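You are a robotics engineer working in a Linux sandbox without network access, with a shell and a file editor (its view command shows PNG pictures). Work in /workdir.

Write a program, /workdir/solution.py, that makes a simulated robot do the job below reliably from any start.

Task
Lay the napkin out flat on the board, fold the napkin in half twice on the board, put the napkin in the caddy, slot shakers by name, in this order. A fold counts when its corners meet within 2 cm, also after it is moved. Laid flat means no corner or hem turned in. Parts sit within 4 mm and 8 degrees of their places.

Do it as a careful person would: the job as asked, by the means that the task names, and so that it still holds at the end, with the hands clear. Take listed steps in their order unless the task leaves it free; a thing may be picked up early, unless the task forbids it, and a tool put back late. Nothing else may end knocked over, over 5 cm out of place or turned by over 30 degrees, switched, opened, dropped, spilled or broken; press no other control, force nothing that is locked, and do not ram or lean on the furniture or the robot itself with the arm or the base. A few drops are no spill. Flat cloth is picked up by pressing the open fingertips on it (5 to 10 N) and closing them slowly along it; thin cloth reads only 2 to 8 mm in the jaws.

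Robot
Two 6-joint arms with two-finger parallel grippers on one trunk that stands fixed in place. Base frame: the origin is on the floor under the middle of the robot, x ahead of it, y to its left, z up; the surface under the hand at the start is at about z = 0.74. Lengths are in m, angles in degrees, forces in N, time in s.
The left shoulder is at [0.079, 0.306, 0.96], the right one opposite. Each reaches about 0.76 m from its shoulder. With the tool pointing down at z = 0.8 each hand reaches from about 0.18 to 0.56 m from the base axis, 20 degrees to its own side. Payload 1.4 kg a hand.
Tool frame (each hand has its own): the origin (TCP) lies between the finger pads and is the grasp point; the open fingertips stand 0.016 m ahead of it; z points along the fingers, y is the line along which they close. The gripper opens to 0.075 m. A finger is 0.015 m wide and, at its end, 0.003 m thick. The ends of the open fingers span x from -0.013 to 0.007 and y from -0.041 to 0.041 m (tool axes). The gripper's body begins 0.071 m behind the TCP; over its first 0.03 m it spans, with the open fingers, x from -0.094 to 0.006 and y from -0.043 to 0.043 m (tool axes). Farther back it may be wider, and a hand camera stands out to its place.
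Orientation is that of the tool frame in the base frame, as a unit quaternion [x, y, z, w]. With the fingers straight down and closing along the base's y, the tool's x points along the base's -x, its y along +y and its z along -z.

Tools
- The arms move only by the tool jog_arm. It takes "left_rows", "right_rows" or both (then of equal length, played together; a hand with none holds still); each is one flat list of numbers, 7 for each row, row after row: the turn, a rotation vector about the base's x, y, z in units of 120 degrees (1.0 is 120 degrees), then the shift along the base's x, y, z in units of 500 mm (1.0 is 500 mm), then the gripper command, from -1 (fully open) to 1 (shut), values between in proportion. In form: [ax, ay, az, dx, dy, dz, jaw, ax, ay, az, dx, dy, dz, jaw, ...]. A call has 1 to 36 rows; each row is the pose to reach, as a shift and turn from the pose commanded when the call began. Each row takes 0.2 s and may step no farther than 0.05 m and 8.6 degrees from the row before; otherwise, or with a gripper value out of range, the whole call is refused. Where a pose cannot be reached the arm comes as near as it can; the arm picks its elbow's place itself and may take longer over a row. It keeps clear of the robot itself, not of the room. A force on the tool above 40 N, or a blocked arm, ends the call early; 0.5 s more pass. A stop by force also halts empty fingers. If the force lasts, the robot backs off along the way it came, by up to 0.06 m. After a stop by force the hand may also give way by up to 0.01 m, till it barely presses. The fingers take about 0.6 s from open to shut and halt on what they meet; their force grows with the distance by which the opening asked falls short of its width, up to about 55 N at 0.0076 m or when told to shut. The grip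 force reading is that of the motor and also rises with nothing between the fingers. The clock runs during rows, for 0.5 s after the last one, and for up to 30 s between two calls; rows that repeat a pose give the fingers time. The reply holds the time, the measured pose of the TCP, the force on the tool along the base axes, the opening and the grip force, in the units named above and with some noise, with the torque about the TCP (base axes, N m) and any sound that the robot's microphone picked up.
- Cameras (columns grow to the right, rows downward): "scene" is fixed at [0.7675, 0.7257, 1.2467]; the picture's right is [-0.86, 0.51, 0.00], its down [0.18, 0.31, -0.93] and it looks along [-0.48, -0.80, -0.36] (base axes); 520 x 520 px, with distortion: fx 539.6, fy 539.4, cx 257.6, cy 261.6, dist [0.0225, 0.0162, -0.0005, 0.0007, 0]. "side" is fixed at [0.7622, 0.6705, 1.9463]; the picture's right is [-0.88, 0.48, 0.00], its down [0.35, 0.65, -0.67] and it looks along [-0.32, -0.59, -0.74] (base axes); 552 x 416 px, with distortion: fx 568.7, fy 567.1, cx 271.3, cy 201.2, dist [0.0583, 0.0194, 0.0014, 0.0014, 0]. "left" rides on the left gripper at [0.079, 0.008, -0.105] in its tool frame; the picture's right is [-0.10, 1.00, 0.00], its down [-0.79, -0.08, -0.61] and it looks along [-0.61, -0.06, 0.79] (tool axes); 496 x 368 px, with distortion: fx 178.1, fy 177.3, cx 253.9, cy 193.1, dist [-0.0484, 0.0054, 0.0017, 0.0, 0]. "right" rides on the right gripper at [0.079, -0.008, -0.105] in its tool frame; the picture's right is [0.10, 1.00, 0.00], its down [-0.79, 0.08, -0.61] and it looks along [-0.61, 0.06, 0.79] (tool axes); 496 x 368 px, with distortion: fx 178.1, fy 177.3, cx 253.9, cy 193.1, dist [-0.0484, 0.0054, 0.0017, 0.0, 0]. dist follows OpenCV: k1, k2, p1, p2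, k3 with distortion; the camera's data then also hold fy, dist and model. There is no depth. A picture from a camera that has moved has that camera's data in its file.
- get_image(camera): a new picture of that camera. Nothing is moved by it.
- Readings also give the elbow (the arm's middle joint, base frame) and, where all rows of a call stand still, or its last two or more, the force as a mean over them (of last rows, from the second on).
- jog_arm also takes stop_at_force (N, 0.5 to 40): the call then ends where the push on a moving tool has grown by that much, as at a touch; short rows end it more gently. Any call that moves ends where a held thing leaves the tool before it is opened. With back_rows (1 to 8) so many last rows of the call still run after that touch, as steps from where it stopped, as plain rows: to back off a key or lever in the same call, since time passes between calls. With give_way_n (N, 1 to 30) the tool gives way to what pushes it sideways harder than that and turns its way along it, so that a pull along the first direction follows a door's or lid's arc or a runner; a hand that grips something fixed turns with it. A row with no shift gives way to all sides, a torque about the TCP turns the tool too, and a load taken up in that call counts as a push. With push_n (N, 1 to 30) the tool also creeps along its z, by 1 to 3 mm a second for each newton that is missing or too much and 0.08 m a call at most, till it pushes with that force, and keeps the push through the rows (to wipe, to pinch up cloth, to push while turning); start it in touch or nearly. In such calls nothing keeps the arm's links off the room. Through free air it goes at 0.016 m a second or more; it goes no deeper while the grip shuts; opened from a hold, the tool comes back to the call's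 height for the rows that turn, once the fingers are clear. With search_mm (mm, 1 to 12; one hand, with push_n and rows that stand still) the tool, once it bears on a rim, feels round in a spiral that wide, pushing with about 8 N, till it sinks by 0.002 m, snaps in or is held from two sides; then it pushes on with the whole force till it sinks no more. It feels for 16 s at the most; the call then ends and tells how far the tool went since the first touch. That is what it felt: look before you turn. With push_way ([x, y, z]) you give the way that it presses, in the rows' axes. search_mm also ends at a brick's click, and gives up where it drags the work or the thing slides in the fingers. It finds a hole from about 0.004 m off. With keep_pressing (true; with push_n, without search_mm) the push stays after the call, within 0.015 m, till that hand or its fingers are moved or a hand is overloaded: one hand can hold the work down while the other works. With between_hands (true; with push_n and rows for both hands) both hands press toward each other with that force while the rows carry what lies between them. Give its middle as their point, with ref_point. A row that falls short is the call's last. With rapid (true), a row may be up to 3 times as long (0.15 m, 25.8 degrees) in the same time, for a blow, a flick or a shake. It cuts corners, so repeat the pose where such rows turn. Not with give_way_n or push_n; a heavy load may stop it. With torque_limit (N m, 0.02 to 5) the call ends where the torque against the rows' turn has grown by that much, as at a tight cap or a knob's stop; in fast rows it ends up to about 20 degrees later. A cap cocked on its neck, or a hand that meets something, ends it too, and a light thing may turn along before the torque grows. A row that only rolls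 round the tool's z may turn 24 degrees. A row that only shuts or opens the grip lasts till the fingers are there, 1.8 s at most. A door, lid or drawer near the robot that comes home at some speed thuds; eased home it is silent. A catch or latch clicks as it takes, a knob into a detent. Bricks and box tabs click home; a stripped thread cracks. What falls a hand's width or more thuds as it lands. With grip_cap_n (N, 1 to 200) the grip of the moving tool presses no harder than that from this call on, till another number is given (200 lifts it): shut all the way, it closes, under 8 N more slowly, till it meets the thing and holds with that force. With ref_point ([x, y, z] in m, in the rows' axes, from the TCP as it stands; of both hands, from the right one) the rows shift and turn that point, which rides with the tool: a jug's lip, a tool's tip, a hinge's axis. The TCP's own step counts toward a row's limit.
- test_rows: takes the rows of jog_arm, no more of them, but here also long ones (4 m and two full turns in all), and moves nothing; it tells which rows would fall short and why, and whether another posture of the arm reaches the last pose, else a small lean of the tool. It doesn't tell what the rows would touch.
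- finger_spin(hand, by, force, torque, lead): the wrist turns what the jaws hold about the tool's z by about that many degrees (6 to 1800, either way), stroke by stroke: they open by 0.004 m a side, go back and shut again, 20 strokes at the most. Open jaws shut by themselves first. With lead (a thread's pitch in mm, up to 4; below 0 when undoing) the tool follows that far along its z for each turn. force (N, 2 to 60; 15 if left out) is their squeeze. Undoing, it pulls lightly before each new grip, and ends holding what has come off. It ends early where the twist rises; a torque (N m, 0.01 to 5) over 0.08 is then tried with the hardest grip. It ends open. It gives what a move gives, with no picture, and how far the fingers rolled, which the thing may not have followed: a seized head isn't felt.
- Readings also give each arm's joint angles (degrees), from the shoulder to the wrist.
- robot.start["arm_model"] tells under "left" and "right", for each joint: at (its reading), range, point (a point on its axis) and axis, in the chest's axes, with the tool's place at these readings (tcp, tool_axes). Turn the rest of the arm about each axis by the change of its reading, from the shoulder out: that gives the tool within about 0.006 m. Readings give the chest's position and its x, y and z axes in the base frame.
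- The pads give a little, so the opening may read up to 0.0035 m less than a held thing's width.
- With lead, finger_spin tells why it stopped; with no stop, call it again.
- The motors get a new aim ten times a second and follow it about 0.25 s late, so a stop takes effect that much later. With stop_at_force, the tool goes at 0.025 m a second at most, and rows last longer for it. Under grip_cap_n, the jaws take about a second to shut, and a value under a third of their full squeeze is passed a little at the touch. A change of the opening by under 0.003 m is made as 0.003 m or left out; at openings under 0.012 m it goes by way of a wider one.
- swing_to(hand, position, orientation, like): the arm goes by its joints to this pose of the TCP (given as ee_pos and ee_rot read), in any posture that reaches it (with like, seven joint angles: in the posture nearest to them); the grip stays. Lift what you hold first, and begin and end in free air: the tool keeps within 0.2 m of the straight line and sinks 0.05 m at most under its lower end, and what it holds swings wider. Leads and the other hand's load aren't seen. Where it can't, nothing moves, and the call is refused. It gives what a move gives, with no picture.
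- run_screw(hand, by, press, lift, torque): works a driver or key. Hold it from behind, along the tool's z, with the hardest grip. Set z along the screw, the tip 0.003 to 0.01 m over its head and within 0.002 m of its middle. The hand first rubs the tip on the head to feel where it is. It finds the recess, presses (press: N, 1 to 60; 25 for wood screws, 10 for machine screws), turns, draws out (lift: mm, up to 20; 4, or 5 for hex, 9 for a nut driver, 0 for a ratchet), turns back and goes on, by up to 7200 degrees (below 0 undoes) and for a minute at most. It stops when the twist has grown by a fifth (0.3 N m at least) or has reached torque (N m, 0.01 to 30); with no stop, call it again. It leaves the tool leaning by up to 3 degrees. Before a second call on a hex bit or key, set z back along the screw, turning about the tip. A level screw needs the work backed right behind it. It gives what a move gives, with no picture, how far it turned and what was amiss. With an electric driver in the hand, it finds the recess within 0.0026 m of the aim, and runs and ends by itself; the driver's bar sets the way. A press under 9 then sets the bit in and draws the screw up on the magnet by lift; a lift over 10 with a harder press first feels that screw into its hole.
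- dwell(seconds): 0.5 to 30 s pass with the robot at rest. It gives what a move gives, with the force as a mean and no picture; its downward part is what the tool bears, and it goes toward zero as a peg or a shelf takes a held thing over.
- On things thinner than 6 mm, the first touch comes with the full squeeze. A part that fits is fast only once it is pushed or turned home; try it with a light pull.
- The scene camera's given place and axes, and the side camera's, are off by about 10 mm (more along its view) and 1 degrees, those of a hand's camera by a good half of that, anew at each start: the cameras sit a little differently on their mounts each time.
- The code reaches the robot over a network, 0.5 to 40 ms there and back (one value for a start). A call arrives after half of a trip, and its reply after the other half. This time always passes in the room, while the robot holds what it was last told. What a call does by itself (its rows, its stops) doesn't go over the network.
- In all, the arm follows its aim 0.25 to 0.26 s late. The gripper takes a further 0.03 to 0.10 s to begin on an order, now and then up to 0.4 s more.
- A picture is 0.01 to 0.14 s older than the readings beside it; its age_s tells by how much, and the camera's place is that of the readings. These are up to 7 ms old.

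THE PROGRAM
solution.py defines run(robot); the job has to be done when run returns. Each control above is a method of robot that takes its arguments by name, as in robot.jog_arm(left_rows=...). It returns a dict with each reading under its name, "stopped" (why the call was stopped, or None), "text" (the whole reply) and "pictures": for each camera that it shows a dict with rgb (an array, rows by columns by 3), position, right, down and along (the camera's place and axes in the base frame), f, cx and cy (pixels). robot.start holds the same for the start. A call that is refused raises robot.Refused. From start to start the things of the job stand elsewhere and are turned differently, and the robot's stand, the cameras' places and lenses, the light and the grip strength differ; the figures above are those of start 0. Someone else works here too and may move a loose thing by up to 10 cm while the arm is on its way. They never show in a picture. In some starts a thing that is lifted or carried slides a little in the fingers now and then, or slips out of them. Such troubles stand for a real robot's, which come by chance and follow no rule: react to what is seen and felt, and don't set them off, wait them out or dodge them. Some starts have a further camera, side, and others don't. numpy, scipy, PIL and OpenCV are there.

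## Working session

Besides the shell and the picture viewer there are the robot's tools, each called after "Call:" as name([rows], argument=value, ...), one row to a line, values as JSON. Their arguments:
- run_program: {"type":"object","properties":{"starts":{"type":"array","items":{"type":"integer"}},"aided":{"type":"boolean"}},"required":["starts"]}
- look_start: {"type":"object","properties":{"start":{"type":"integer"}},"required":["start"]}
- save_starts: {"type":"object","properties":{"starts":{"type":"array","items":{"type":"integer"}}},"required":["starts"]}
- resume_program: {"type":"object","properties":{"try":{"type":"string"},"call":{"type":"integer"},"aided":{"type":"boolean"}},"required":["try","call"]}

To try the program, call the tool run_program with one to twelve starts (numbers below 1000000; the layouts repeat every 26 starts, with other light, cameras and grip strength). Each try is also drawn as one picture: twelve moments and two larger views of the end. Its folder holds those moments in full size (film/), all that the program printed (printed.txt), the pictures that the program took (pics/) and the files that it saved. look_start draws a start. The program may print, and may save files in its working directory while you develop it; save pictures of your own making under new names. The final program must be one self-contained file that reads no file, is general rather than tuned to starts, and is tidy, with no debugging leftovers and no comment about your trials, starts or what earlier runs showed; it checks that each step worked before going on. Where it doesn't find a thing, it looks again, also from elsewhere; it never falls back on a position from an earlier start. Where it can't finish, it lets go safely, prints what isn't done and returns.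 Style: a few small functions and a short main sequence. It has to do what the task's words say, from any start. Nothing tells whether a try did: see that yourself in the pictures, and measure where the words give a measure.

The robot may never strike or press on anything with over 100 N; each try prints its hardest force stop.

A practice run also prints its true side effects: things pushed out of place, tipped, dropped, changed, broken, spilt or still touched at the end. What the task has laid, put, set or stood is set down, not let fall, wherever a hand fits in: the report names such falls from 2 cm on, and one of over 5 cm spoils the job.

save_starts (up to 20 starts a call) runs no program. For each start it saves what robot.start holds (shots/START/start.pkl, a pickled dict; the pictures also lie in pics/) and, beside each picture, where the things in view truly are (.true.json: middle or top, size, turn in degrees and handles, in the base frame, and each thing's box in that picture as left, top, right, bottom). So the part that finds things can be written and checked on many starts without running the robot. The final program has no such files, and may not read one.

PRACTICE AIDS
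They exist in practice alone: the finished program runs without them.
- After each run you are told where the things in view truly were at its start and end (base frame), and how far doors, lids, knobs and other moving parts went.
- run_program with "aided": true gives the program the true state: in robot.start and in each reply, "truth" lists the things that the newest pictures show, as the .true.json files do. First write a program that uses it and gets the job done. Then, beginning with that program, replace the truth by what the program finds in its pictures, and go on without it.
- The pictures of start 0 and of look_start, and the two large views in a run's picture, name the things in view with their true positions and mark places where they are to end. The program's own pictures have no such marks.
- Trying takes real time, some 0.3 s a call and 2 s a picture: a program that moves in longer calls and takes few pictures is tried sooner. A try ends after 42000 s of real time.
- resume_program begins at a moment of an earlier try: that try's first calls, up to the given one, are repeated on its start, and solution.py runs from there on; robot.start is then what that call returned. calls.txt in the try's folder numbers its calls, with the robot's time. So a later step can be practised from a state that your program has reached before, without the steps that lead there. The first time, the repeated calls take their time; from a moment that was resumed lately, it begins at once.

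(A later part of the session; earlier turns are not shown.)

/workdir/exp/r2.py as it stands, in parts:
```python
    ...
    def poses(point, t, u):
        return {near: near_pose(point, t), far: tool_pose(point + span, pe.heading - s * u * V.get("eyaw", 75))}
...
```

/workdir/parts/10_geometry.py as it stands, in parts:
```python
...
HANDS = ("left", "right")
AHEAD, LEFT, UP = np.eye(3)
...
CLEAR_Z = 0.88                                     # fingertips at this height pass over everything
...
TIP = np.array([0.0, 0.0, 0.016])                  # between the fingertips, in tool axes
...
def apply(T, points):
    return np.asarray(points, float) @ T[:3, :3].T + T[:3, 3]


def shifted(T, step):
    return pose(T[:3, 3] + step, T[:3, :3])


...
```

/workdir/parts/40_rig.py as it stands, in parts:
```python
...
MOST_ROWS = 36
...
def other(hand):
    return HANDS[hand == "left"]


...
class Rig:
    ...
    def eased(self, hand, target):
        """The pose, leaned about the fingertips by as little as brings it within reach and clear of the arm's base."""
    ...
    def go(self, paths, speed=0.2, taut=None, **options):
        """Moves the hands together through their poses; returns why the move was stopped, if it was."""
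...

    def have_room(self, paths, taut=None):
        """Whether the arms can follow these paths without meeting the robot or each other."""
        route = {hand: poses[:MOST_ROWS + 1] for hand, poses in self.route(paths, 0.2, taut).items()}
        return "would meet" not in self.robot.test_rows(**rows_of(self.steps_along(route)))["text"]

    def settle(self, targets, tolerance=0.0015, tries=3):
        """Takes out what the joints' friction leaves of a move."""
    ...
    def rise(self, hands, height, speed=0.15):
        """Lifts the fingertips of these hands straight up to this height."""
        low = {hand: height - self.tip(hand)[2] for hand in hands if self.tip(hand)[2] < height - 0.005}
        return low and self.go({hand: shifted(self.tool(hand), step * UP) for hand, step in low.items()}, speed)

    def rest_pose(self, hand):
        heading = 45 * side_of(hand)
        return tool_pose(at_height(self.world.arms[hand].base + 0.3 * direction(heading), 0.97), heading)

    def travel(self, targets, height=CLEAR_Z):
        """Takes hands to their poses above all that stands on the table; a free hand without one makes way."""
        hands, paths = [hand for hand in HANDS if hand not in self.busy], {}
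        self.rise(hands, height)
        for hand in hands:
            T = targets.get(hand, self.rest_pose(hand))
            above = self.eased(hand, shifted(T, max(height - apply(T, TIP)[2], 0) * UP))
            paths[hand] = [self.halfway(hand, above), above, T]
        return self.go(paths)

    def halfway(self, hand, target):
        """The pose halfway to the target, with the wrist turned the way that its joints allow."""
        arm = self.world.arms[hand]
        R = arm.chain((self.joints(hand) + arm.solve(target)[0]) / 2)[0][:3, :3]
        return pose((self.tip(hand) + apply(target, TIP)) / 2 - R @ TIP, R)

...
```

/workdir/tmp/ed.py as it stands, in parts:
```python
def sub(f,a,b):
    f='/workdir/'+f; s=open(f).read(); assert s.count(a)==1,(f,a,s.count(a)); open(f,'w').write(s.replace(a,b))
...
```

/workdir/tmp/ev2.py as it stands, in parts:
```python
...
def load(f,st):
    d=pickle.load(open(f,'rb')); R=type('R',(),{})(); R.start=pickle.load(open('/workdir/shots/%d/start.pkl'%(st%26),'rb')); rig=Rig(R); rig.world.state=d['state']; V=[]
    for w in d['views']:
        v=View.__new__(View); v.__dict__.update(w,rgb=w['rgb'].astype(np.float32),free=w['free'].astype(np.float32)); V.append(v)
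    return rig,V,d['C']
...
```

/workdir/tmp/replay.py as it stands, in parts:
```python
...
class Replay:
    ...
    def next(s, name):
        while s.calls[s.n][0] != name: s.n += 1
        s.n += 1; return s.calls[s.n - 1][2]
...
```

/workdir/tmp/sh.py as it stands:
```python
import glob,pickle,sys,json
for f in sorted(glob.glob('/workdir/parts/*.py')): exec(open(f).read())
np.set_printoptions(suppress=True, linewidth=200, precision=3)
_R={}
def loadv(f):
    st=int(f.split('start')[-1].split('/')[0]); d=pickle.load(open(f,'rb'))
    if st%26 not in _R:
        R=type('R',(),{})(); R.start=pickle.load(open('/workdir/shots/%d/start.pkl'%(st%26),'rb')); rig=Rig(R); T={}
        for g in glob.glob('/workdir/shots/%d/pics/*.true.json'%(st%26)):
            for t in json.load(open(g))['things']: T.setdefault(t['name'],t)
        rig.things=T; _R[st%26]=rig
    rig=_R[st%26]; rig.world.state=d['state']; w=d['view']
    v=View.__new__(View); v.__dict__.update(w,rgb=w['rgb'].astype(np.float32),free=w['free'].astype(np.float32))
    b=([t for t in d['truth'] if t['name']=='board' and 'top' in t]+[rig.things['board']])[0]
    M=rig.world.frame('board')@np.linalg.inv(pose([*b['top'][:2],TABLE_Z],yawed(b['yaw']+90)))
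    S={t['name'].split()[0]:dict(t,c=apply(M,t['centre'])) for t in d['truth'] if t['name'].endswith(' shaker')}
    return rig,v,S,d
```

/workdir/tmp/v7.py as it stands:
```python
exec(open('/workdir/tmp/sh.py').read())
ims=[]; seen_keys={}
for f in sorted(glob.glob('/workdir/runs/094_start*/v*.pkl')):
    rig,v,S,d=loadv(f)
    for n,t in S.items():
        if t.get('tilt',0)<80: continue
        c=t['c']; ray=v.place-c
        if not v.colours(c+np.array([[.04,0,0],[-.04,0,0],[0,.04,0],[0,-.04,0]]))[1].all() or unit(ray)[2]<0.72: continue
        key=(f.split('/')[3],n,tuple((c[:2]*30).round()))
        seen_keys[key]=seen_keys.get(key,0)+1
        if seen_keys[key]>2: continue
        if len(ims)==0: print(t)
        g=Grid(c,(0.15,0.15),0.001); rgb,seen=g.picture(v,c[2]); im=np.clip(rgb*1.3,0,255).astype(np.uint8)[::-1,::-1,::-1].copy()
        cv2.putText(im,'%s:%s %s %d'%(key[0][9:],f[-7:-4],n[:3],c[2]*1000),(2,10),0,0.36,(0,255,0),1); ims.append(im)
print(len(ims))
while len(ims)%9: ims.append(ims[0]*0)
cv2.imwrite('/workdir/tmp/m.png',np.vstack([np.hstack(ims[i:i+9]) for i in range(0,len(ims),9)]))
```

```bash
cd /workdir; cat exp/q2.py; grep -v checkpoint runs/094_start13/log.txt | cut -c1-170 | head -90
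```

```text
import re
def experiment(robot):
    rig = Rig(robot); A0 = {h: rig.read_pose(h) for h in HANDS}
    k = (START // 26) % 6; eh = (0, 45, 90, -45, -90, 135)[k]
    def test(paths):
        rows = {h + "_rows": [float(v) for T in P for v in np.r_[np.degrees(rotvec_of(T[:3, :3] @ A0[h][:3, :3].T)) / 120, (T - A0[h])[:3, 3] / 0.5, 0.9]] for h, P in paths.items()}
        return robot.r.test_rows(**rows)["text"]
    for xn in (0.29, 0.37):
        for z in (0.775, 0.92):
            for ah in (45, 0, -45):
                line = []
                for y in (-0.16, -0.08, 0, 0.08, 0.16, 0.24):
                    a, e = np.array([xn, y, z]), np.array([xn + 0.12, y, z]); res = "X"
                    E = rig.eased("right", tool_pose(e, eh))
                    if not rig.reaches("right", E): line.append("e"); continue
                    E1 = rig.eased("right", shifted(E, [0, -0.16, 0]))
                    for lean in (0, 15, 30, 45):
                        way = direction(0.5 * rig.bearing("left", a))
                        A = rig.eased("left", leaned(tool_pose(a, ah), np.cross(way, UP) * np.radians(lean)))
                        if not rig.reaches("left", A): res = "a"; continue
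                        try: t = test({"left": [rig.eased("left", shifted(A, [0, 0.1, 0.0])), A], "right": [E1, E]})
                        except Exception as x: t = "refused " + str(x)
                        if "every row" in t: res = str(lean); break
                        res = ("O" if "other arm" in t else "P" if "meet" in t else "S") + "".join(sorted(set(re.findall(r"row (\d)", t))))
                        open("texts.txt", "a").write("%s %s\n" % ((xn, z, ah, y, lean), t))
                    line.append(res)
                log("E", eh, "xn", xn, "z", z, "A%4d" % ah, " ".join("%3s" % r for r in line))
[17 24s] @start z[13  1  1  1] open 0.45 err [ 4 17  5 11] A0.42 [253 155 252 178] b[ -3 -41  -1   0]
[29 40s] @draw_c z[12  1  1  1] open 0.72 err [ 3 24  2  3] A0.71 [305 288 302 170] b[-7  5  5  4]
[41 56s] @draw_c z[3 1 1 1] open 0.85 err [ 3 22  2  0] A0.83 [289 277 288 307] b[-1  4  1  9]
[54 71s] @draw_c z[3 1 1 1] open 0.96 err [ 2 23  2  1] A0.93 [302 292 314 312] b[0 6 5 5]
[67 86s] @draw_c z[4 1 1 1] open 0.96 err [ 3 21  1  0] A0.94 [310 291 312 317] b[1 6 5 6]
[78 100s] @unroll z[3 1 1 1] open 0.83 err [ 4 40  1  0] A0.80 [264 224 314 316] b[2 7 5 5]
[89 114s] @draw_c z[ 4  0 -3  1] open 0.96 err [7 2 2 1] A0.94 [306 307 309 314] b[5 3 5 6]
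[100 128s] @draw_c z[ 3  1 -1  1] open 0.98 err [3 3 2 0] A0.95 [315 311 310 312] b[2 1 5 6]
[111 141s] @draw_c z[3 1 1 1] open 0.99 err [3 3 2 0] A0.96 [312 312 313 314] b[2 4 5 6]
[111 141s] FLAT 0.014
[121 155s] pick True [('l', 't0', [-4, -3], 0.0014), ('r', 't0', [-6, -2], 0.0014)]
[124 165s] @fold z[  1   1 100  98] open 0.48 err [51  2 72 82] A0.32 [138 327  10 316] b[-6  2 20 25]
[125 165s] @fold z[  1   1 100  98] open 0.48 err [82 41  1 82] A0.34 [ 48 302 144 262] b[19 10  4  0]
[126 165s] #step [[-118, -161, 1], [-145, 155, 1], [-54, 160, 100], [-57, -120, 98]] tips [[-55, 161, 102], [-58, -119, 100]] [0.0014, 0.0014]
[128 168s] @fold z[ 1  1 48 53] open 0.47 err [123   2  83 146] A0.32 [149 222 107 240] b[1 8 2 0]
[129 168s] @fold z[ 1  1 48 53] open 0.47 err [146  78   2 129] A0.32 [115 226 158 215] b[ 4  6 13  7]
[130 168s] #step [[-121, -163, 1], [-144, 154, 1], [-111, 140, 48], [-91, -142, 53]] tips [[-112, 140, 50], [-92, -141, 54]] [0.0014, 0.0014]
[132 169s] @fold z[ 1  1 13 13] open 0.50 err [138   3 116 176] A0.30 [153 184 141 204] b[  0 -18   7   3]
[133 169s] @fold z[ 1  1 13 13] open 0.50 err [182 114   2 147] A0.29 [152 183 165 178] b[  1  11 -13   2]
[134 169s] #step [[-121, -163, 1], [-145, 154, 1], [-123, 136, 13], [-103, -145, 12]] tips [[-124, 136, 14], [-104, -144, 14]] [0.0014, 0.0014]
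[139 173s] #placed [[-122, -163, 1], [-145, 153, 1], [-124, 136, 12], [-104, -145, 12]] tips [[-122, 137, 15], [-105, -144, 14]] [0.0014, 0.0014]
[146 183s] @fold z[1 1 1 2] open 0.53 err [144   1   1 138] A0.51 [149 311 149 324] b[ 0  8  3 -2]
[147 183s] =strip [[-121, -163, 1], [-145, 153, 1], [-149, 150, 1], [-112, -152, 2]] pairs [[-9, -11, -1], [4, 3, 0]] spread 317 open 0.53 top 14
[158 202s] @slide z[-1  1  1  1] open 0.53 err [  2  11 134 141] A0.49 [304 125 317 152] b[12  9  0  1]
[169 219s] @slide z[1 1 1 2] open 0.50 err [  6   2 137 143] A0.48 [283 146 317 149] b[10  5  0  0]
[170 219s] =turned [[-136, 185, 1], [151, 170, 1], [145, 182, 1], [-128, 174, 2]] pairs [[-8, 11, -1], [6, -12, 0]] spread 287 open 0.5 top 23
[180 234s] pick True [('l', 't24', [2, -9], 0.0029), ('r', 't24', [-2, 2], 0.0022)]
[183 243s] @fold z[ 97   1   7 110] open 0.25 err [ 81   0 310 301] A0.36 [147 351  30 323] b[ 17 -57  32  45]
[184 243s] @fold z[ 96   1   7 110] open 0.25 err [ 86   5  54 142] A0.21 [145 100 172 154] b[ -4 -32 -23 -31]
[185 243s] #step [[-17, 166, 96], [-123, 127, 1], [-84, 174, 7], [-18, 150, 110]] tips [[-16, 158, 99], [-15, 40, 100]] [0.0029, 0.0018]
[187 245s] @fold z[53  1  7 66] open 0.25 err [102   1 201 191] A0.30 [134 238 107 193] b[ -1 -54  10   0]
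[188 245s] @fold z[52  1  7 66] open 0.25 err [118   4  55 165] A0.18 [190  55 168 164] b[  -3 -169  -56   12]
[189 245s] #step [[-51, 157, 52], [-122, 126, 1], [-84, 174, 7], [-54, 141, 65]] tips [[-51, 151, 54], [-64, 30, 55]] [0.0029, 0.0018]
[191 247s] @fold z[21  1  6 35] open 0.25 err [110   1 183 205] A0.26 [134 221  92 203] b[  1 -50   8   9]
[192 247s] @fold z[21  1  6 35] open 0.25 err [116  46 114 169] A0.18 [ 71 163 137 163] b[ 9  7  1 14]
[193 247s] #step [[-57, 156, 21], [-122, 125, 1], [-84, 175, 6], [-61, 140, 35]] tips [[-58, 150, 22], [-68, 28, 17]] [0.0029, 0.0018]
[198 251s] #placed [[-53, 166, 16], [-116, 125, 1], [-80, 176, 7], [-53, 149, 30]] tips [[-52, 162, 17], [-41, 32, 14]] [0.0029, 0.0018]
[204 261s] @fold z[ 1  1  6 15] open 0.27 err [137   3 128 196] A0.25 [133 164 124 178] b[ 2  1 -7  1]
[205 261s] =square [[-95, 148, 1], [-115, 123, 1], [-81, 175, 6], [-91, 134, 15]] pairs [[-14, -27, -5], [-24, -11, -14]] spread 62 open 0.27 top 28
[213 273s] pick True [('r', 't5', [8, -7], 0.0018)]
[216 282s] #carried [[-81, -303, -13], [-95, -310, -15], [-49, -272, -10], [-67, -322, -6]] tips [[-163, 779, 206], [42, -445, -5]] [0.0443, 0.0018]
[222 289s] =caddy [[-82, -302, -13], [-95, -309, -15], [-49, -271, -10], [-68, -320, -6]] pairs [[13, 7, 2], [19, 49, -4]] spread 59 open 0.28 top 11
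[222 289s] CADDY [[-43, 61, 3], [-56, 54, 1], [-10, 92, 6], [-29, 43, 10]]
[234 302s]   cap [-2.   1.5  0. ] 0.826
[241 309s] taken left 21 chili 0.0346 [ -4.2  -0.  -10.8]
[253 326s]   cap [ 5.  -2.5  0. ] 0.838
[257 331s] taken right 27 chili 0.0349 [ -6.5  -0.  -12. ]
[261 336s]   miss [-3.1  2.4 -1.8] true ('chi', [137, 49, 78], 0) gap 0.0349
[263 337s]   miss [ 3.2 -0.4  5.1] true ('chi', [131, 52, 71], 1) gap 0.0349
[265 338s]   miss [-1.4  1.7  1.3] true ('chi', [134, 50, 74], 2) gap 0.0349
[267 339s]   miss [1.4 1.6 1.2] true ('chi', [132, 50, 75], 2) gap 0.0349
[270 343s]   pressed 1.1 true ('chi', [134, 49, 45], 3) F [-4.3, 1.4, 3.0]
[281 355s]   cap [-1.  2.  0.] 0.826
[288 363s] taken left 21 fennel 0.0349 [ -5.2  -0.  -12. ]
[299 379s]   cap [ 8. -1.  0.] 0.838
[306 386s] taken right 48 garlic 0.0346 [-9.7 -0.  -7.5]
[310 392s]   miss [ 0.  -0.4 -3.1] true ('gar', [-43, 636, 48], 0) gap 0.0346
[312 393s]   miss [0.2 0.2 1.7] true ('gar', [-43, 636, 48], 0) gap 0.0346
[314 397s]   pressed 0.7 true ('gar', [-43, 636, 48], 0) F [4.1, -2.9, 2.4]
[326 410s]   cap [-2.5  1.   0. ] 0.826
[333 417s] taken left 21 garlic 0.0349 [ -3.2  -0.  -11.5]
[345 434s]   cap [ 2.5 -1.   0. ] 0.838
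[351 440s] taken right 39 garlic 0.0349 [ -9.5  -0.  -10.8]
[355 447s]   miss [-23.6  13.5 -43. ] true ('gar', [152, -58, 120], 1) gap 0.0349
[357 449s]   miss [-29.5  21.8 -41.4] true ('gar', [155, -60, 120], 3) gap 0.0349
[358 451s] STOPPED stopped in row 6 (right hand): the arm was blocked; the commanded pose is now the measured one
[359 451s]   miss [-41.7  24.4 -48.4] true ('gar', [156, -60, 120], 2) gap 0.0349
[361 453s]   miss [-27.   18.2 -55.1] true ('gar', [138, -51, 122], 7) gap 0.0349
[362 455s] STOPPED stopped in row 7 (right hand): the arm was blocked; the commanded pose is now the measured one
[364 459s]   pressed 96.8 true ('gar', [139, -54, 124], 20) F [-1.7, 1.1, 2.9]
[366 477s]   pressed 68.4 true ('gar', [154, -61, 97], 46) F [1.3, -0.7, 5.4]
[370 481s]   miss [-1.7  1.  -2.4] true ('gar', [163, -68, 80], 7) gap 0.0346
[372 482s]   miss [-0.3  1.5  5.9] true ('gar', [163, -70, 71], 7) gap 0.0346
[374 483s]   miss [ 5.4 -2.   5.5] true ('gar', [164, -71, 72], 8) gap 0.0346
[376 484s]   miss [ 5.5 -1.5  4.9] true ('gar', [162, -71, 72], 7) gap 0.0346
[379 488s]   pressed 24.1 true ('gar', [166, -76, 69], 7) F [1.7, -1.0, 1.8]
[380 507s] STOPPED stopped in row 15 (right hand): the arm was blocked; the commanded pose is now the measured one
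[381 507s]   pressed 29.6 true ('gar', [173, -81, 70], 1) F [-0.2, 0.4, 0.2]
[385 510s]   miss [-2.6  5.7 -9.4] true ('gar', [165, -78, 88], 18) gap 0.0346
[387 511s]   miss [-2.   5.7  2.8] true ('gar', [164, -78, 75], 17) gap 0.0346
[389 512s]   miss [-0.8  3.  -2.6] true ('gar', [163, -75, 80], 17) gap 0.0346
[391 513s]   miss [-0.1  3.1 -1.5] true ('gar', [163, -74, 79], 17) gap 0.0346
[394 517s]   pressed 23.7 true ('gar', [164, -74, 70], 16) F [1.7, -1.5, 4.8]
[396 534s]   pressed 21.0 true ('gar', [172, -78, 68], 14) F [4.2, -0.4, 8.3]
[412 555s]   cap [-0.5  1.   0. ] 0.826
[416 560s] taken left 21 basil 0.0349 [ -4.9  -0.  -12.4]
[428 579s]   cap None None
[428 579s] taken right 33 None 0.058 False
[437 591s]   cap [ 11.1  -3.1 -10. ] 0.816
[443 598s] taken right 39 cheese 0.0349 [-10.3  -0.  -11.9]
```

```bash
cd /workdir; python3 tmp/v7.py; ls start0/pics
```

```text
{'name': 'fennel shaker', 'centre': [0.394, 0.106, 0.773], 'size': [0.036, 0.036, 0.076], 'yaw': 41.0, 'tilt': 120, 'foot_top_z': [0.732, 0.814], 'c': array([0.386, 0.104, 0.773])}
45
000_left.json
000_left.png
000_right.json
000_right.png
000_scene.json
000_scene.png
000_side.json
000_side.png
```

View /workdir/tmp/m.png

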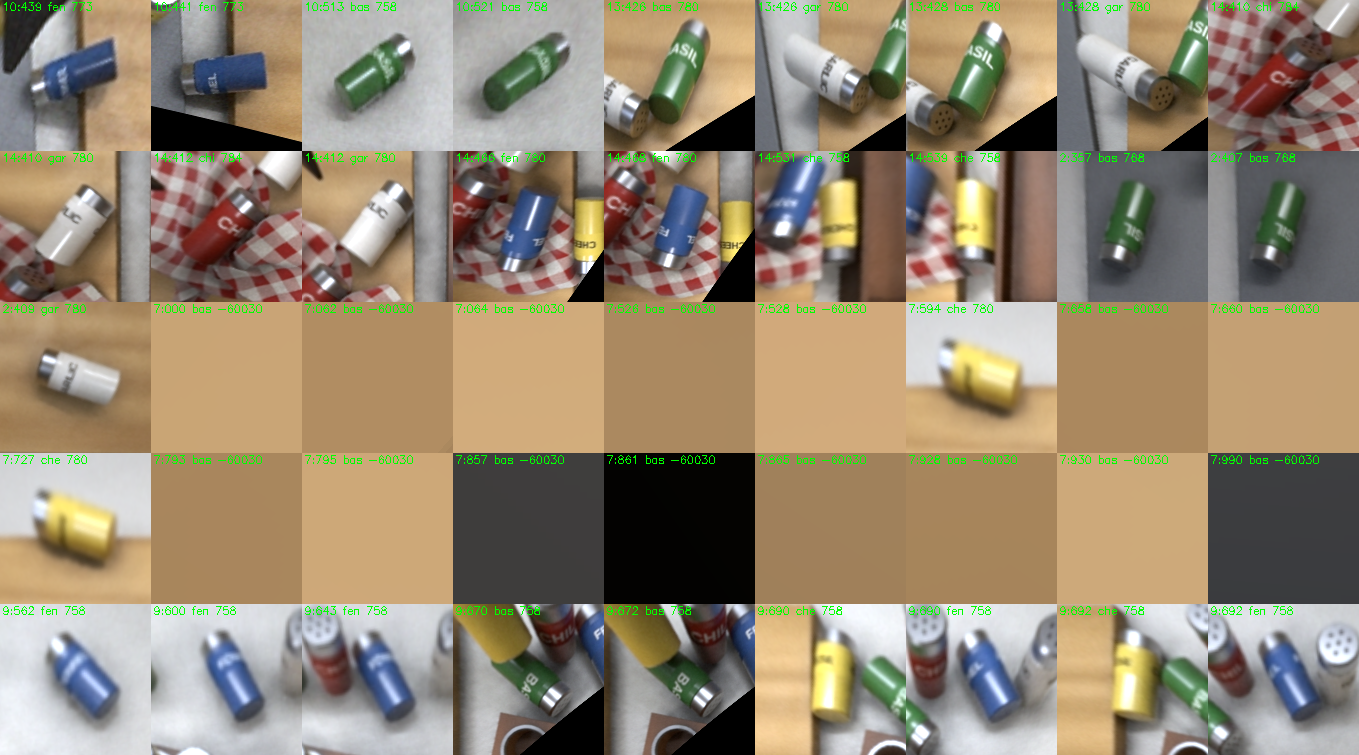

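View /workdir/start0/pics/000_side.png

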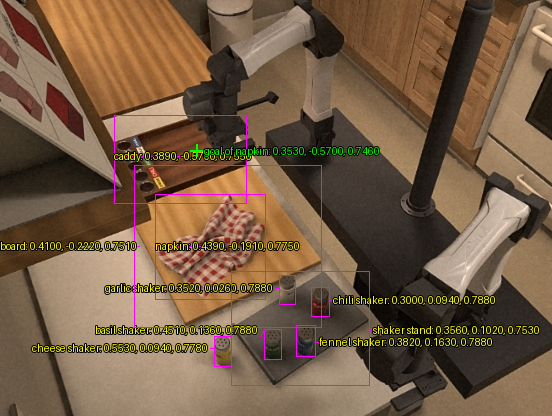

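```bash
cd /workdir; for s in 2 5 7 9 10 12 14 21; do echo "== $s"; grep -E "taken|pressed|STOP|UNFIN" runs/094_start$s/log.txt | cut -c1-130 | sed 's/the commanded pose is now the measured one//; s/ F \[.*//' | head -24; done
```

```text
== 2
[203 316s] taken left 0 chili 0.035 [ -1.9  -0.  -12.6]
[222 340s] taken right 27 chili 0.0348 [ -7.6  -0.  -12.2]
[235 354s]   pressed -0.5 true ('chi', [136, 48, 44], 0)
[254 374s] taken left 0 garlic 0.035 [  2.1  -0.  -11.5]
[273 398s] taken right 24 garlic 0.0348 [ -5.2  -0.  -11.7]
[274 400s] STOPPED stopped in row 3 (right hand): the held thing left the tool; 
[296 428s] taken left 0 fennel 0.035 [ -0.5  -0.  -13.4]
[314 452s] taken right 27 garlic 0.0348 [ -6.4  -0.  -11.6]
[322 462s]   pressed 10.2 true ('gar', [-87, 332, 40], 90)
[341 482s] taken left 21 basil 0.035 [ -4.7  -0.  -10.8]
[342 485s] STOPPED stopped in row 4 (left hand): the held thing left the tool; 
[352 499s] taken right 24 None 0.0576 False
[368 516s] taken left 24 cheese 0.0348 [-3.7 -0.  -8.7]
[384 538s] taken right 27 cheese 0.035 [ -7.1  -0.  -12.3]
[397 551s]   pressed 19.6 true ('che', [135, 98, 64], 3)
[398 557s] STOPPED stopped in row 15 (right hand): it sank and bears again, or is held from two sides; the commanded pose is now t
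[399 557s]   pressed 1.0 true ('che', [134, 95, 45], 4)
[427 592s] UNFINISHED shakers not in their slots: basil, garlic, fennel
== 5
[258 339s] taken left 24 garlic 0.035 [ -6.6  -0.  -12.3]
[270 352s]   pressed 2.9 true ('gar', [136, -50, 44], 1)
[289 375s] taken left 9 chili 0.035 [ -1.7  -0.  -14.6]
[302 390s]   pressed 1.8 true ('chi', [136, 50, 44], 0)
[321 413s] taken left 6 fennel 0.035 [ 0.3 -0.  -7.9]
[340 439s] taken right 30 fennel 0.0346 [-6.6 -0.  -9.6]
[353 451s]   pressed 19.6 true ('fen', [132, -102, 68], 1)
[354 455s] STOPPED stopped in row 15 (right hand): it sank and bears again, or is held from two sides; the commanded pose is now t
[355 455s]   pressed 8.1 true ('fen', [140, -93, 56], 12)
[374 476s] taken left 9 cheese 0.035 [-0.3 -0.  -9.3]
[384 487s]   pressed 1.7 true ('che', [137, 98, 45], 0)
[403 510s] taken left 24 basil 0.035 [ -6.6  -0.  -13.5]
[411 522s]   pressed 1.7 true ('bas', [137, -1, 44], 1)
== 7
[256 362s] taken left 0 chili 0.0349 [ -0.4  -0.  -12.5]
[275 386s] taken right 3 cheese 0.0349 [ -2.4  -0.  -15.4]
[285 397s]   pressed -1.1 true ('che', [93, 653, 48], 0)
[301 415s] taken left 0 garlic 0.0349 [ -0.   -0.  -13.7]
[319 438s] taken right 6 garlic 0.0349 [ -1.9  -0.  -13.8]
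[332 451s]   pressed 1.3 true ('gar', [136, -50, 44], 0)
[351 470s] taken left 0 fennel 0.0349 [  0.4  -0.  -12.5]
[367 492s] taken right 9 garlic 0.0349 [ -1.7  -0.  -14.6]
[374 501s] STOPPED stopped in row 4 (right hand): the arm was blocked; 
[380 508s]   pressed 71.3 true ('gar', [137, -50, 44], 0)
[382 524s]   pressed 71.6 true ('gar', [135, -51, 45], 3)
[389 531s] STOPPED stopped in row 4 (right hand): the arm was blocked; 
[395 538s]   pressed 67.4 true ('gar', [137, -50, 44], 1)
[397 554s]   pressed 68.5 true ('gar', [134, -51, 45], 4)
[406 562s] STOPPED stopped in row 3 (right hand): the arm was blocked; 
[410 566s]   pressed 61.5 true ('gar', [136, -49, 44], 0)
[412 583s]   pressed 61.8 true ('gar', [135, -50, 45], 2)
[433 610s] taken left 0 cheese 0.0351 [ -0.5  -0.  -13.8]
[438 619s] STOPPED stopped in row 1 (left hand): the force on the tool passed its limit at 40 N (the readings are from after the s
[451 633s] taken right 3 garlic 0.0349 [ -0.5  -0.  -13.8]
[458 643s] STOPPED stopped in row 5 (right hand): the arm was blocked; 
[464 650s]   pressed 75.3 true ('gar', [137, -49, 44], 0)
[466 666s]   pressed 76.1 true ('gar', [136, -50, 45], 3)
[473 673s] STOPPED stopped in row 4 (right hand): the arm was blocked; 
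== 9
[286 382s] taken left 0 garlic 0.0351 [ -1.3  -0.  -13.8]
[302 405s] taken right 15 garlic 0.0351 [ -5.4  -0.  -12.9]
[315 417s]   pressed 0.5 true ('gar', [136, -50, 44], 1)
[334 438s] taken left 0 chili 0.0348 [  2.1  -0.  -11.3]
[350 461s] taken right 18 chili 0.0351 [ -5.   -0.  -13.3]
[363 473s]   pressed -0.1 true ('chi', [137, 48, 44], 1)
[382 495s] taken left 0 cheese 0.0351 [ -0.8  -0.  -14. ]
[399 518s] taken right 21 cheese 0.0348 [ -5.5  -0.  -12.9]
[411 529s]   pressed -0.1 true ('che', [135, 98, 45], 2)
[430 550s] taken left 0 fennel 0.0351 [  1.3  -0.  -12.4]
[446 573s] taken right 15 garlic 0.0351 [ -2.5  -0.  -12.2]
[459 588s]   pressed 13.5 true ('gar', [125, -69, 45], 6)
[461 605s]   pressed 14.2 true ('gar', [126, -70, 44], 0)
[469 614s]   pressed -11.5 true ('gar', [122, -84, 44], 0)
[488 635s] taken left 9 basil 0.0351 [ -2.7  -0.  -14.8]
[505 659s] taken right 15 cheese 0.0351 [ -4.2  -0.  -13.6]
[532 693s] taken right 21 cheese 0.0351 [ -2.4  -0.  -11.4]
[542 703s]   pressed -3.3 true ('che', [153, 61, 44], 0)
[573 740s] taken right 15 garlic 0.0351 [ -4.9  -0.  -12.2]
[579 748s]   pressed 33.3 true ('gar', [261, -66, 73], 1)
[580 760s] STOPPED stopped in row 15 (right hand): it sank and bears again, or is held from two sides; the commanded pose is now t
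[581 760s]   pressed -1.9 true ('gar', [259, -79, 38], 0)
[610 796s] taken right 18 chili 0.0348 [ -4.7  -0.  -12.6]
[623 807s]   pressed -2.7 true ('chi', [261, 35, 38], 0)
== 10
[282 366s] taken left 0 chili 0.0347 [  0.5  -0.  -11.5]
[301 390s] taken right 3 chili 0.0347 [ -1.   -0.  -13.5]
[314 403s]   pressed 23.4 true ('chi', [130, 52, 68], 1)
[316 420s]   pressed 21.9 true ('chi', [130, 51, 68], 1)
[329 430s]   pressed 23.4 true ('chi', [131, 52, 68], 2)
[331 447s]   pressed 21.6 true ('chi', [131, 51, 68], 2)
[344 458s]   pressed 23.1 true ('chi', [131, 52, 68], 2)
[346 475s]   pressed 22.2 true ('chi', [130, 51, 68], 2)
[369 506s] taken right 21 garlic 0.0347 [-5.7 -0.  -9.8]
[382 520s]   pressed 2.3 true ('gar', [135, -50, 44], 1)
[401 539s] taken left 0 fennel 0.0347 [  1.   -0.  -10.8]
[420 563s] taken right 15 chili 0.0347 [ -6.1  -0.  -13.1]
[433 576s]   pressed -0.3 true ('chi', [135, 50, 44], 1)
[452 595s] taken left 0 cheese 0.0347 [ -0.8  -0.  -13.5]
[470 617s] taken right 0 cheese 0.0347 [ -0.5  -0.  -14. ]
[480 628s]   pressed 9.6 true ('che', [136, 97, 54], 0)
[497 646s] taken left 9 basil 0.0347 [ -1.2  -0.  -10.9]
[498 648s] STOPPED stopped in row 4 (left hand): the held thing left the tool; 
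[508 660s] taken right 6 None 0.0577 False
[533 692s] UNFINISHED shakers not in their slots: basil, fennel
== 12
[226 313s] STOPPED stopped in row 1 (left hand): the arm was blocked; 
[270 370s] taken left 12 chili 0.0346 [ -1.8  -0.  -13.7]
[286 392s] taken right 36 chili 0.0348 [ -7.9  -0.  -10.2]
[299 404s]   pressed -0.0 true ('chi', [135, 50, 44], 1)
[318 424s] taken left 12 fennel 0.0348 [ -1.   -0.  -12.3]
[335 447s] taken right 54 garlic 0.0346 [-11.3  -0.   -7.7]
[347 459s]   pressed 0.8 true ('gar', [-29, 640, 48], 0)
[366 480s] taken left 12 garlic 0.0347 [ -3.6  -0.  -15.2]
[383 501s] taken right 48 garlic 0.0348 [-9.8 -0.  -8.9]
[388 510s] STOPPED stopped in row 6 (right hand): the arm was blocked; 
[392 514s] STOPPED stopped in row 7 (right hand): the arm was blocked; 
[396 520s]   pressed 94.3 true ('gar', [128, -46, 123], 22)
[397 536s] STOPPED stopped in row 15 (right hand): it sank and bears again, or is held from two sides; the commanded pose is now t
[398 536s]   pressed 83.7 true ('gar', [129, -55, 118], 78)
[411 548s]   pressed 23.3 true ('gar', [166, -71, 69], 31)
[413 568s]   pressed -11.6 true ('gar', [185, -74, 38], 45)
[432 589s] taken left 39 basil 0.0346 [ -7.8  -0.  -10.8]
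[451 613s] taken right 42 cheese 0.0348 [-10.2  -0.   -9.3]
[463 626s]   pressed 24.2 true ('che', [174, 631, 48], 0)
[465 643s]   pressed 21.5 true ('che', [173, 631, 48], 0)
[478 654s]   pressed 23.1 true ('che', [173, 631, 48], 0)
[480 670s]   pressed -4.9 true ('che', [188, 638, 48], 0)
[499 691s] taken left 42 cheese 0.0347 [-11.   -0.  -10.4]
[518 715s] taken right 33 cheese 0.0351 [ -7.2  -0.  -11.3]
== 14
[375 496s] taken left 0 chili 0.0347 [ -0.2  -0.  -14. ]
[387 513s] taken right 6 None 0.0581 False
[400 529s] taken left 0 garlic 0.0347 [ -1.   -0.  -13.6]
[412 548s] taken right 6 None 0.0581 False
[428 566s] taken left 0 cheese 0.035 [  0.6  -0.  -12.1]
[440 583s] taken right 12 None 0.0581 False
[456 602s] taken left 0 fennel 0.0343 [ -0.5  -0.  -11.9]
[468 619s] taken right 3 None 0.0581 False
[481 636s] taken left 48 basil 0.0347 [-11.   -0.   -8.3]
[494 650s]   pressed 30.1 true ('bas', [138, -6, 68], 5)
[495 656s] STOPPED stopped in row 15 (left hand): it sank and bears again, or is held from two sides; the commanded pose is now th
[496 656s]   pressed 15.3 true ('bas', [142, -6, 54], 20)
[509 666s]   pressed 23.3 true ('bas', [139, -2, 63], 22)
[510 683s] STOPPED stopped in row 15 (left hand): it sank and bears again, or is held from two sides; the commanded pose is now th
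[511 683s]   pressed 13.0 true ('bas', [138, -3, 47], 9)
[519 692s]   pressed 24.5 true ('bas', [137, -1, 65], 18)
[520 712s] STOPPED stopped in row 15 (left hand): it sank and bears again, or is held from two sides; the commanded pose is now th
[521 712s]   pressed 11.9 true ('bas', [136, -3, 46], 2)
[549 750s] UNFINISHED shakers not in their slots: cheese, chili, basil, garlic, fennel
== 21
[362 477s] taken left -24 chili 0.0352 [ 4.6 -0.  -8.4]
[381 504s] taken right 0 cheese 0.035 [ -1.4  -0.  -14.5]
[394 517s]   pressed 0.1 true ('che', [73, 627, 48], 0)
[411 538s] taken right 21 None 0.0436 False
[424 556s] taken right 21 None 0.0436 False
[437 576s] taken right 21 None 0.0442 False
[450 595s] taken right 21 None 0.0445 False
[463 614s] taken right 21 None 0.044 False
[476 633s] taken right 21 None 0.0436 False
[489 652s] taken right 21 None 0.0438 False
[502 671s] taken right 21 None 0.0444 False
[506 677s] UNFINISHED shakers not in their slots: cheese, chili, basil, garlic, fennel
```

```bash
cd /workdir; python3 - <<'EOF'
import pickle,numpy as np
from scipy.spatial.transform import Rotation as R
np.set_printoptions(suppress=True,precision=3,linewidth=200)
for st,lo,hi in ((21,402,412),(7,432,441)):
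    C=pickle.load(open(f'runs/094_start{st}/calls.pkl','rb'))
    for i in range(lo,hi):
        n,kw,r=C[i]
        if n!='jog_arm': print(i+1,n); continue
        h='right' if st==21 else 'left'
        M=R.from_quat(r[h+'_ee_rot']).as_matrix()
        print(i+1,len(kw.get(h+'_rows',[]))//7,{k:v for k,v in kw.items() if 'rows' not in k},r[h+'_ee_pos'],'z',M[:,2],'x',M[:,0],r[h+'_finger_gap'],r[h+'_contact_force'],np.round(r[h+'_joint angles']), [l[:150] for l in r['text'].split('\n') if 'short' in l or 'meet' in l or 'stopped' in l])
    print([ (t['name'][:3],t['centre']) for t in C[hi][2].get('truth',[]) or C[hi+1][2].get('truth',[]) if 'shaker' in t['name']])
EOF
ls runs/094_start21/v4[01]*.pkl; cat tmp/vv.py
```

```text
403 20 {} [0.2825, 0.2079, 0.8972] z [ 0.117  0.436 -0.892] x [-0.282 -0.847 -0.45 ] 0.0581 [-2.2, -4.2, -1.3] [66. 54.  0. 45. 54. 86. -6.] []
404 get_image
405 3 {} [0.2004, 0.2277, 0.8781] z [ 0.064  0.383 -0.922] x [-0.299 -0.874 -0.384] 0.0581 [-0.4, 0.4, -0.2] [74. 57.  0. 44. 56. 88.  3.] []
406 get_image
407 2 {} [0.1986, 0.2263, 0.8533] z [ 0.074  0.373 -0.925] x [-0.301 -0.876 -0.377] 0.0581 [1.2, 6.7, 0.9] [74. 57.  0. 49. 51. 88.  3.] []
408 2 {} [0.1987, 0.2262, 0.853] z [ 0.074  0.373 -0.925] x [-0.301 -0.876 -0.377] 0.0581 [1.3, 3.4, 0.7] [74. 57.  0. 49. 51. 88.  3.] ["right hand out of reach, approached as far as the arm can: row 1 (row 1: the arm would meet the robot's body; short by 0.015 m and 0.0 degrees)"]
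409 1 {} [0.199, 0.2261, 0.8538] z [ 0.077  0.374 -0.924] x [-0.305 -0.874 -0.379] 0.0436 [2.5, 9.0, 1.0] [74. 57.  0. 50. 51. 88.  4.] []
410 2 {} [0.1991, 0.2259, 0.8533] z [ 0.077  0.374 -0.924] x [-0.305 -0.874 -0.379] 0.0436 [0.1, 1.6, -0.4] [74. 57.  0. 50. 51. 88.  4.] []
411 4 {} [0.1999, 0.2267, 0.9076] z [ 0.081  0.384 -0.92 ] x [-0.304 -0.869 -0.39 ] 0.0436 [-2.1, -10.0, -2.4] [74. 57.  0. 36. 63. 88.  3.] []
412 21 {} [0.2768, -0.511, 0.9848] z [ 0.011 -0.02  -1.   ] x [-0.67   0.742 -0.022] 0.0436 [-2.6, 2.0, -1.3] [-44.  15.   0.  86.  77.  90.   3.] []
[('che', [0.412, 0.207, 0.788]), ('chi', [0.475, -0.321, 0.784]), ('bas', [0.506, 0.315, 0.778]), ('gar', [0.207, 0.219, 0.788]), ('fen', [0.352, 0.281, 0.788]), ('sha', [0.322, 0.248, 0.753])]
433 3 {} [0.481, 0.2833, 0.8102] z [ 0.026  0.004 -1.   ] x [-0.999 -0.024 -0.026] 0.0351 [0.1, 0.0, 0.6] [ 2. 49.  0. 73. 56. 90.  3.] []
434 4 {} [0.4819, 0.2839, 0.9077] z [ 0.014  0.006 -1.   ] x [-1.    -0.022 -0.014] 0.0351 [-2.7, 0.9, -1.9] [ 2. 46.  0. 56. 77. 90.  3.] []
435 10 {} [0.3798, -0.0086, 0.8996] z [ 0.059 -0.061 -0.996] x [-0.767  0.636 -0.084] 0.0351 [3.3, -3.7, 13.1] [44. 48.  0. 55. 72. 90.  4.] []
436 5 {} [0.3792, -0.0084, 0.8898] z [ 0.046 -0.055 -0.997] x [-0.764  0.641 -0.071] 0.0349 [-3.7, 3.6, 30.0] [44. 49.  0. 56. 72. 90.  4.] []
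437 7 {'push_n': 3, 'push_way': [0, 0, -1]} [0.3824, -0.0108, 0.8983] z [ 0.046 -0.055 -0.997] x [-0.761  0.645 -0.071] 0.0349 [0.4, 0.6, 16.3] [44. 50.  0. 51. 75. 90.  3.] []
438 1 {} [0.3769, -0.0075, 0.8578] z [-0.026 -0.001 -1.   ] x [-0.764  0.645  0.019] 0.0439 [-0.3, -0.4, -0.4] [43. 56.  0. 51. 74. 89.  3.] ['stopped in row 1 (left hand): the force on the tool passed its limit at 40 N (the readings are from after the stop); the commanded pose is now the mea']
439 2 {} [0.3769, -0.0075, 0.8577] z [-0.026 -0.001 -1.   ] x [-0.764  0.645  0.019] 0.0439 [-0.1, -0.1, -0.1] [43. 56.  0. 51. 74. 89.  3.] []
440 3 {} [0.3789, -0.007, 0.8963] z [-0.023 -0.004 -1.   ] x [-0.766  0.643  0.015] 0.0439 [-8.0, 5.6, -2.1] [43. 56.  0. 41. 84. 89.  3.] []
441 15 {} [0.2755, 0.5094, 0.9833] z [ 0.007  0.038 -0.999] x [-0.67  -0.741 -0.033] 0.0439 [-2.8, -2.1, -2.6] [-44.  14.   0.  88.  76.  91.   4.] []
[('che', [0.446, 0.038, 0.78]), ('chi', [0.526, -0.272, 0.784]), ('bas', [0.501, 0.37, 0.788]), ('gar', [0.526, -0.419, 0.784]), ('fen', [0.374, -0.01, 0.8]), ('sha', [0.411, 0.341, 0.753])]
runs/094_start21/v400.pkl
runs/094_start21/v402.pkl
runs/094_start21/v404.pkl
runs/094_start21/v406.pkl
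runs/094_start21/v413.pkl
runs/094_start21/v415.pkl
runs/094_start21/v417.pkl
runs/094_start21/v419.pkl
import sys,pickle,glob,cv2,numpy as np
# usage: vv.py run:start:lo:hi ... -> montage of the saved looks
ims=[]
for a in sys.argv[1:]:
    r,s,lo,hi=a.split(':')
    for f in sorted(glob.glob('/workdir/runs/%s_start%s/v*.pkl'%(r,s))):
        n=int(f.split('/v')[-1][:-4])
        if int(lo)<=n<=int(hi):
            d=pickle.load(open(f,'rb')); im=np.clip(d['view']['rgb'].astype(np.float32),0,255).astype(np.uint8)[...,::-1].copy()
            cv2.putText(im,'%s:%d %s'%(s,n,d['hand']),(5,18),0,0.6,(0,255,0),2); ims.append(im)
while len(ims)%3: ims.append(ims[0]*0)
cv2.imwrite('/workdir/tmp/m.png',np.vstack([np.hstack(ims[i:i+3]) for i in range(0,len(ims),3)]))
```

```bash
cd /workdir; cat tmp/ed.py; python3 - <<'EOF'
exec(open('/workdir/tmp/ed.py').read())
f='parts/40_rig.py'
sub(f,'''    def have_room(self, paths, taut=None):
        """Whether the arms can follow these paths without meeting the robot or each other."""
        route = {hand: poses[:MOST_ROWS + 1] for hand, poses in self.route(paths, 0.2, taut).items()}
''','''    def have_room(self, paths, taut=None):
        """Whether the arms can follow these paths without meeting the robot or each other."""
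        route = self.route(paths, 0.2, taut)
        kept = np.unique(np.linspace(0, len(next(iter(route.values()))) - 1, MOST_ROWS + 1).round().astype(int))
        route = {hand: [poses[k] for k in kept] for hand, poses in route.items()}
''')
sub(f,'''    def travel(self, targets, height=CLEAR_Z):
        """Takes hands to their poses above all that stands on the table; a free hand without one makes way."""
        hands, paths = [hand for hand in HANDS if hand not in self.busy], {}
        self.rise(hands, height)
        for hand in hands:
            T = targets.get(hand, self.rest_pose(hand))
            above = self.eased(hand, shifted(T, max(height - apply(T, TIP)[2], 0) * UP))
            paths[hand] = [self.halfway(hand, above), above, T]
        return self.go(paths)
''','''    def ways(self, targets, height=CLEAR_Z):
        """Paths to these poses above all that stands on the table; a free hand without one makes way."""
        paths = {}
        for hand in HANDS:
            if hand not in self.busy:
                T = targets.get(hand, self.rest_pose(hand))
                above = self.eased(hand, shifted(T, max(height - apply(T, TIP)[2], 0) * UP))
                paths[hand] = [self.halfway(hand, above), above, T]
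        return paths

    def travel(self, targets, height=CLEAR_Z):
        return self.rise([hand for hand in HANDS if hand not in self.busy], height) or self.go(self.ways(targets, height))
''')
EOF
grep -n "travel(" parts/*.py | head -30
```

```text
def sub(f,a,b):
    f='/workdir/'+f; s=open(f).read(); assert s.count(a)==1,(f,a,s.count(a)); open(f,'w').write(s.replace(a,b))
def cut(f,a,b,new):
    f='/workdir/'+f; s=open(f).read(); i=s.index(a); j=s.index(b,i) if b else len(s); open(f,'w').write(s[:i]+new+s[j:])
parts/40_rig.py:161:    def travel(self, targets, height=CLEAR_Z):
parts/40_rig.py:209:        self.travel({hand: self.viewing_pose(hand, point, height, heading)})
parts/40_rig.py:241:        rig.travel({hand: rig.viewing_pose(hand, at_height(aim, BOARD_Z), 1.0, 0)})
parts/40_rig.py:247:        rig.travel({hand: rig.viewing_pose(hand, middle, 1.0, 0.7 * bearing)})
parts/60_cloth.py:66:    if rig.travel({hand: shifted(T, 0.05 * UP) for hand, T in poses.items()}):
parts/60_cloth.py:121:    if not rig.travel(above):
parts/62_folds.py:157:            rig.travel({hand: shifted(hem_pinch(self.corners[1], outward, depth, 45 * self.side).pose(rig, hand), 0.07 * UP)})
parts/80_shakers.py:66:    rig.travel({hand: shifted(above, aside + 0.02 * UP)})
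parts/80_shakers.py:89:    rig.travel({hand: shifted(target, (height + 0.02) * UP)}, CARRY_Z)
```

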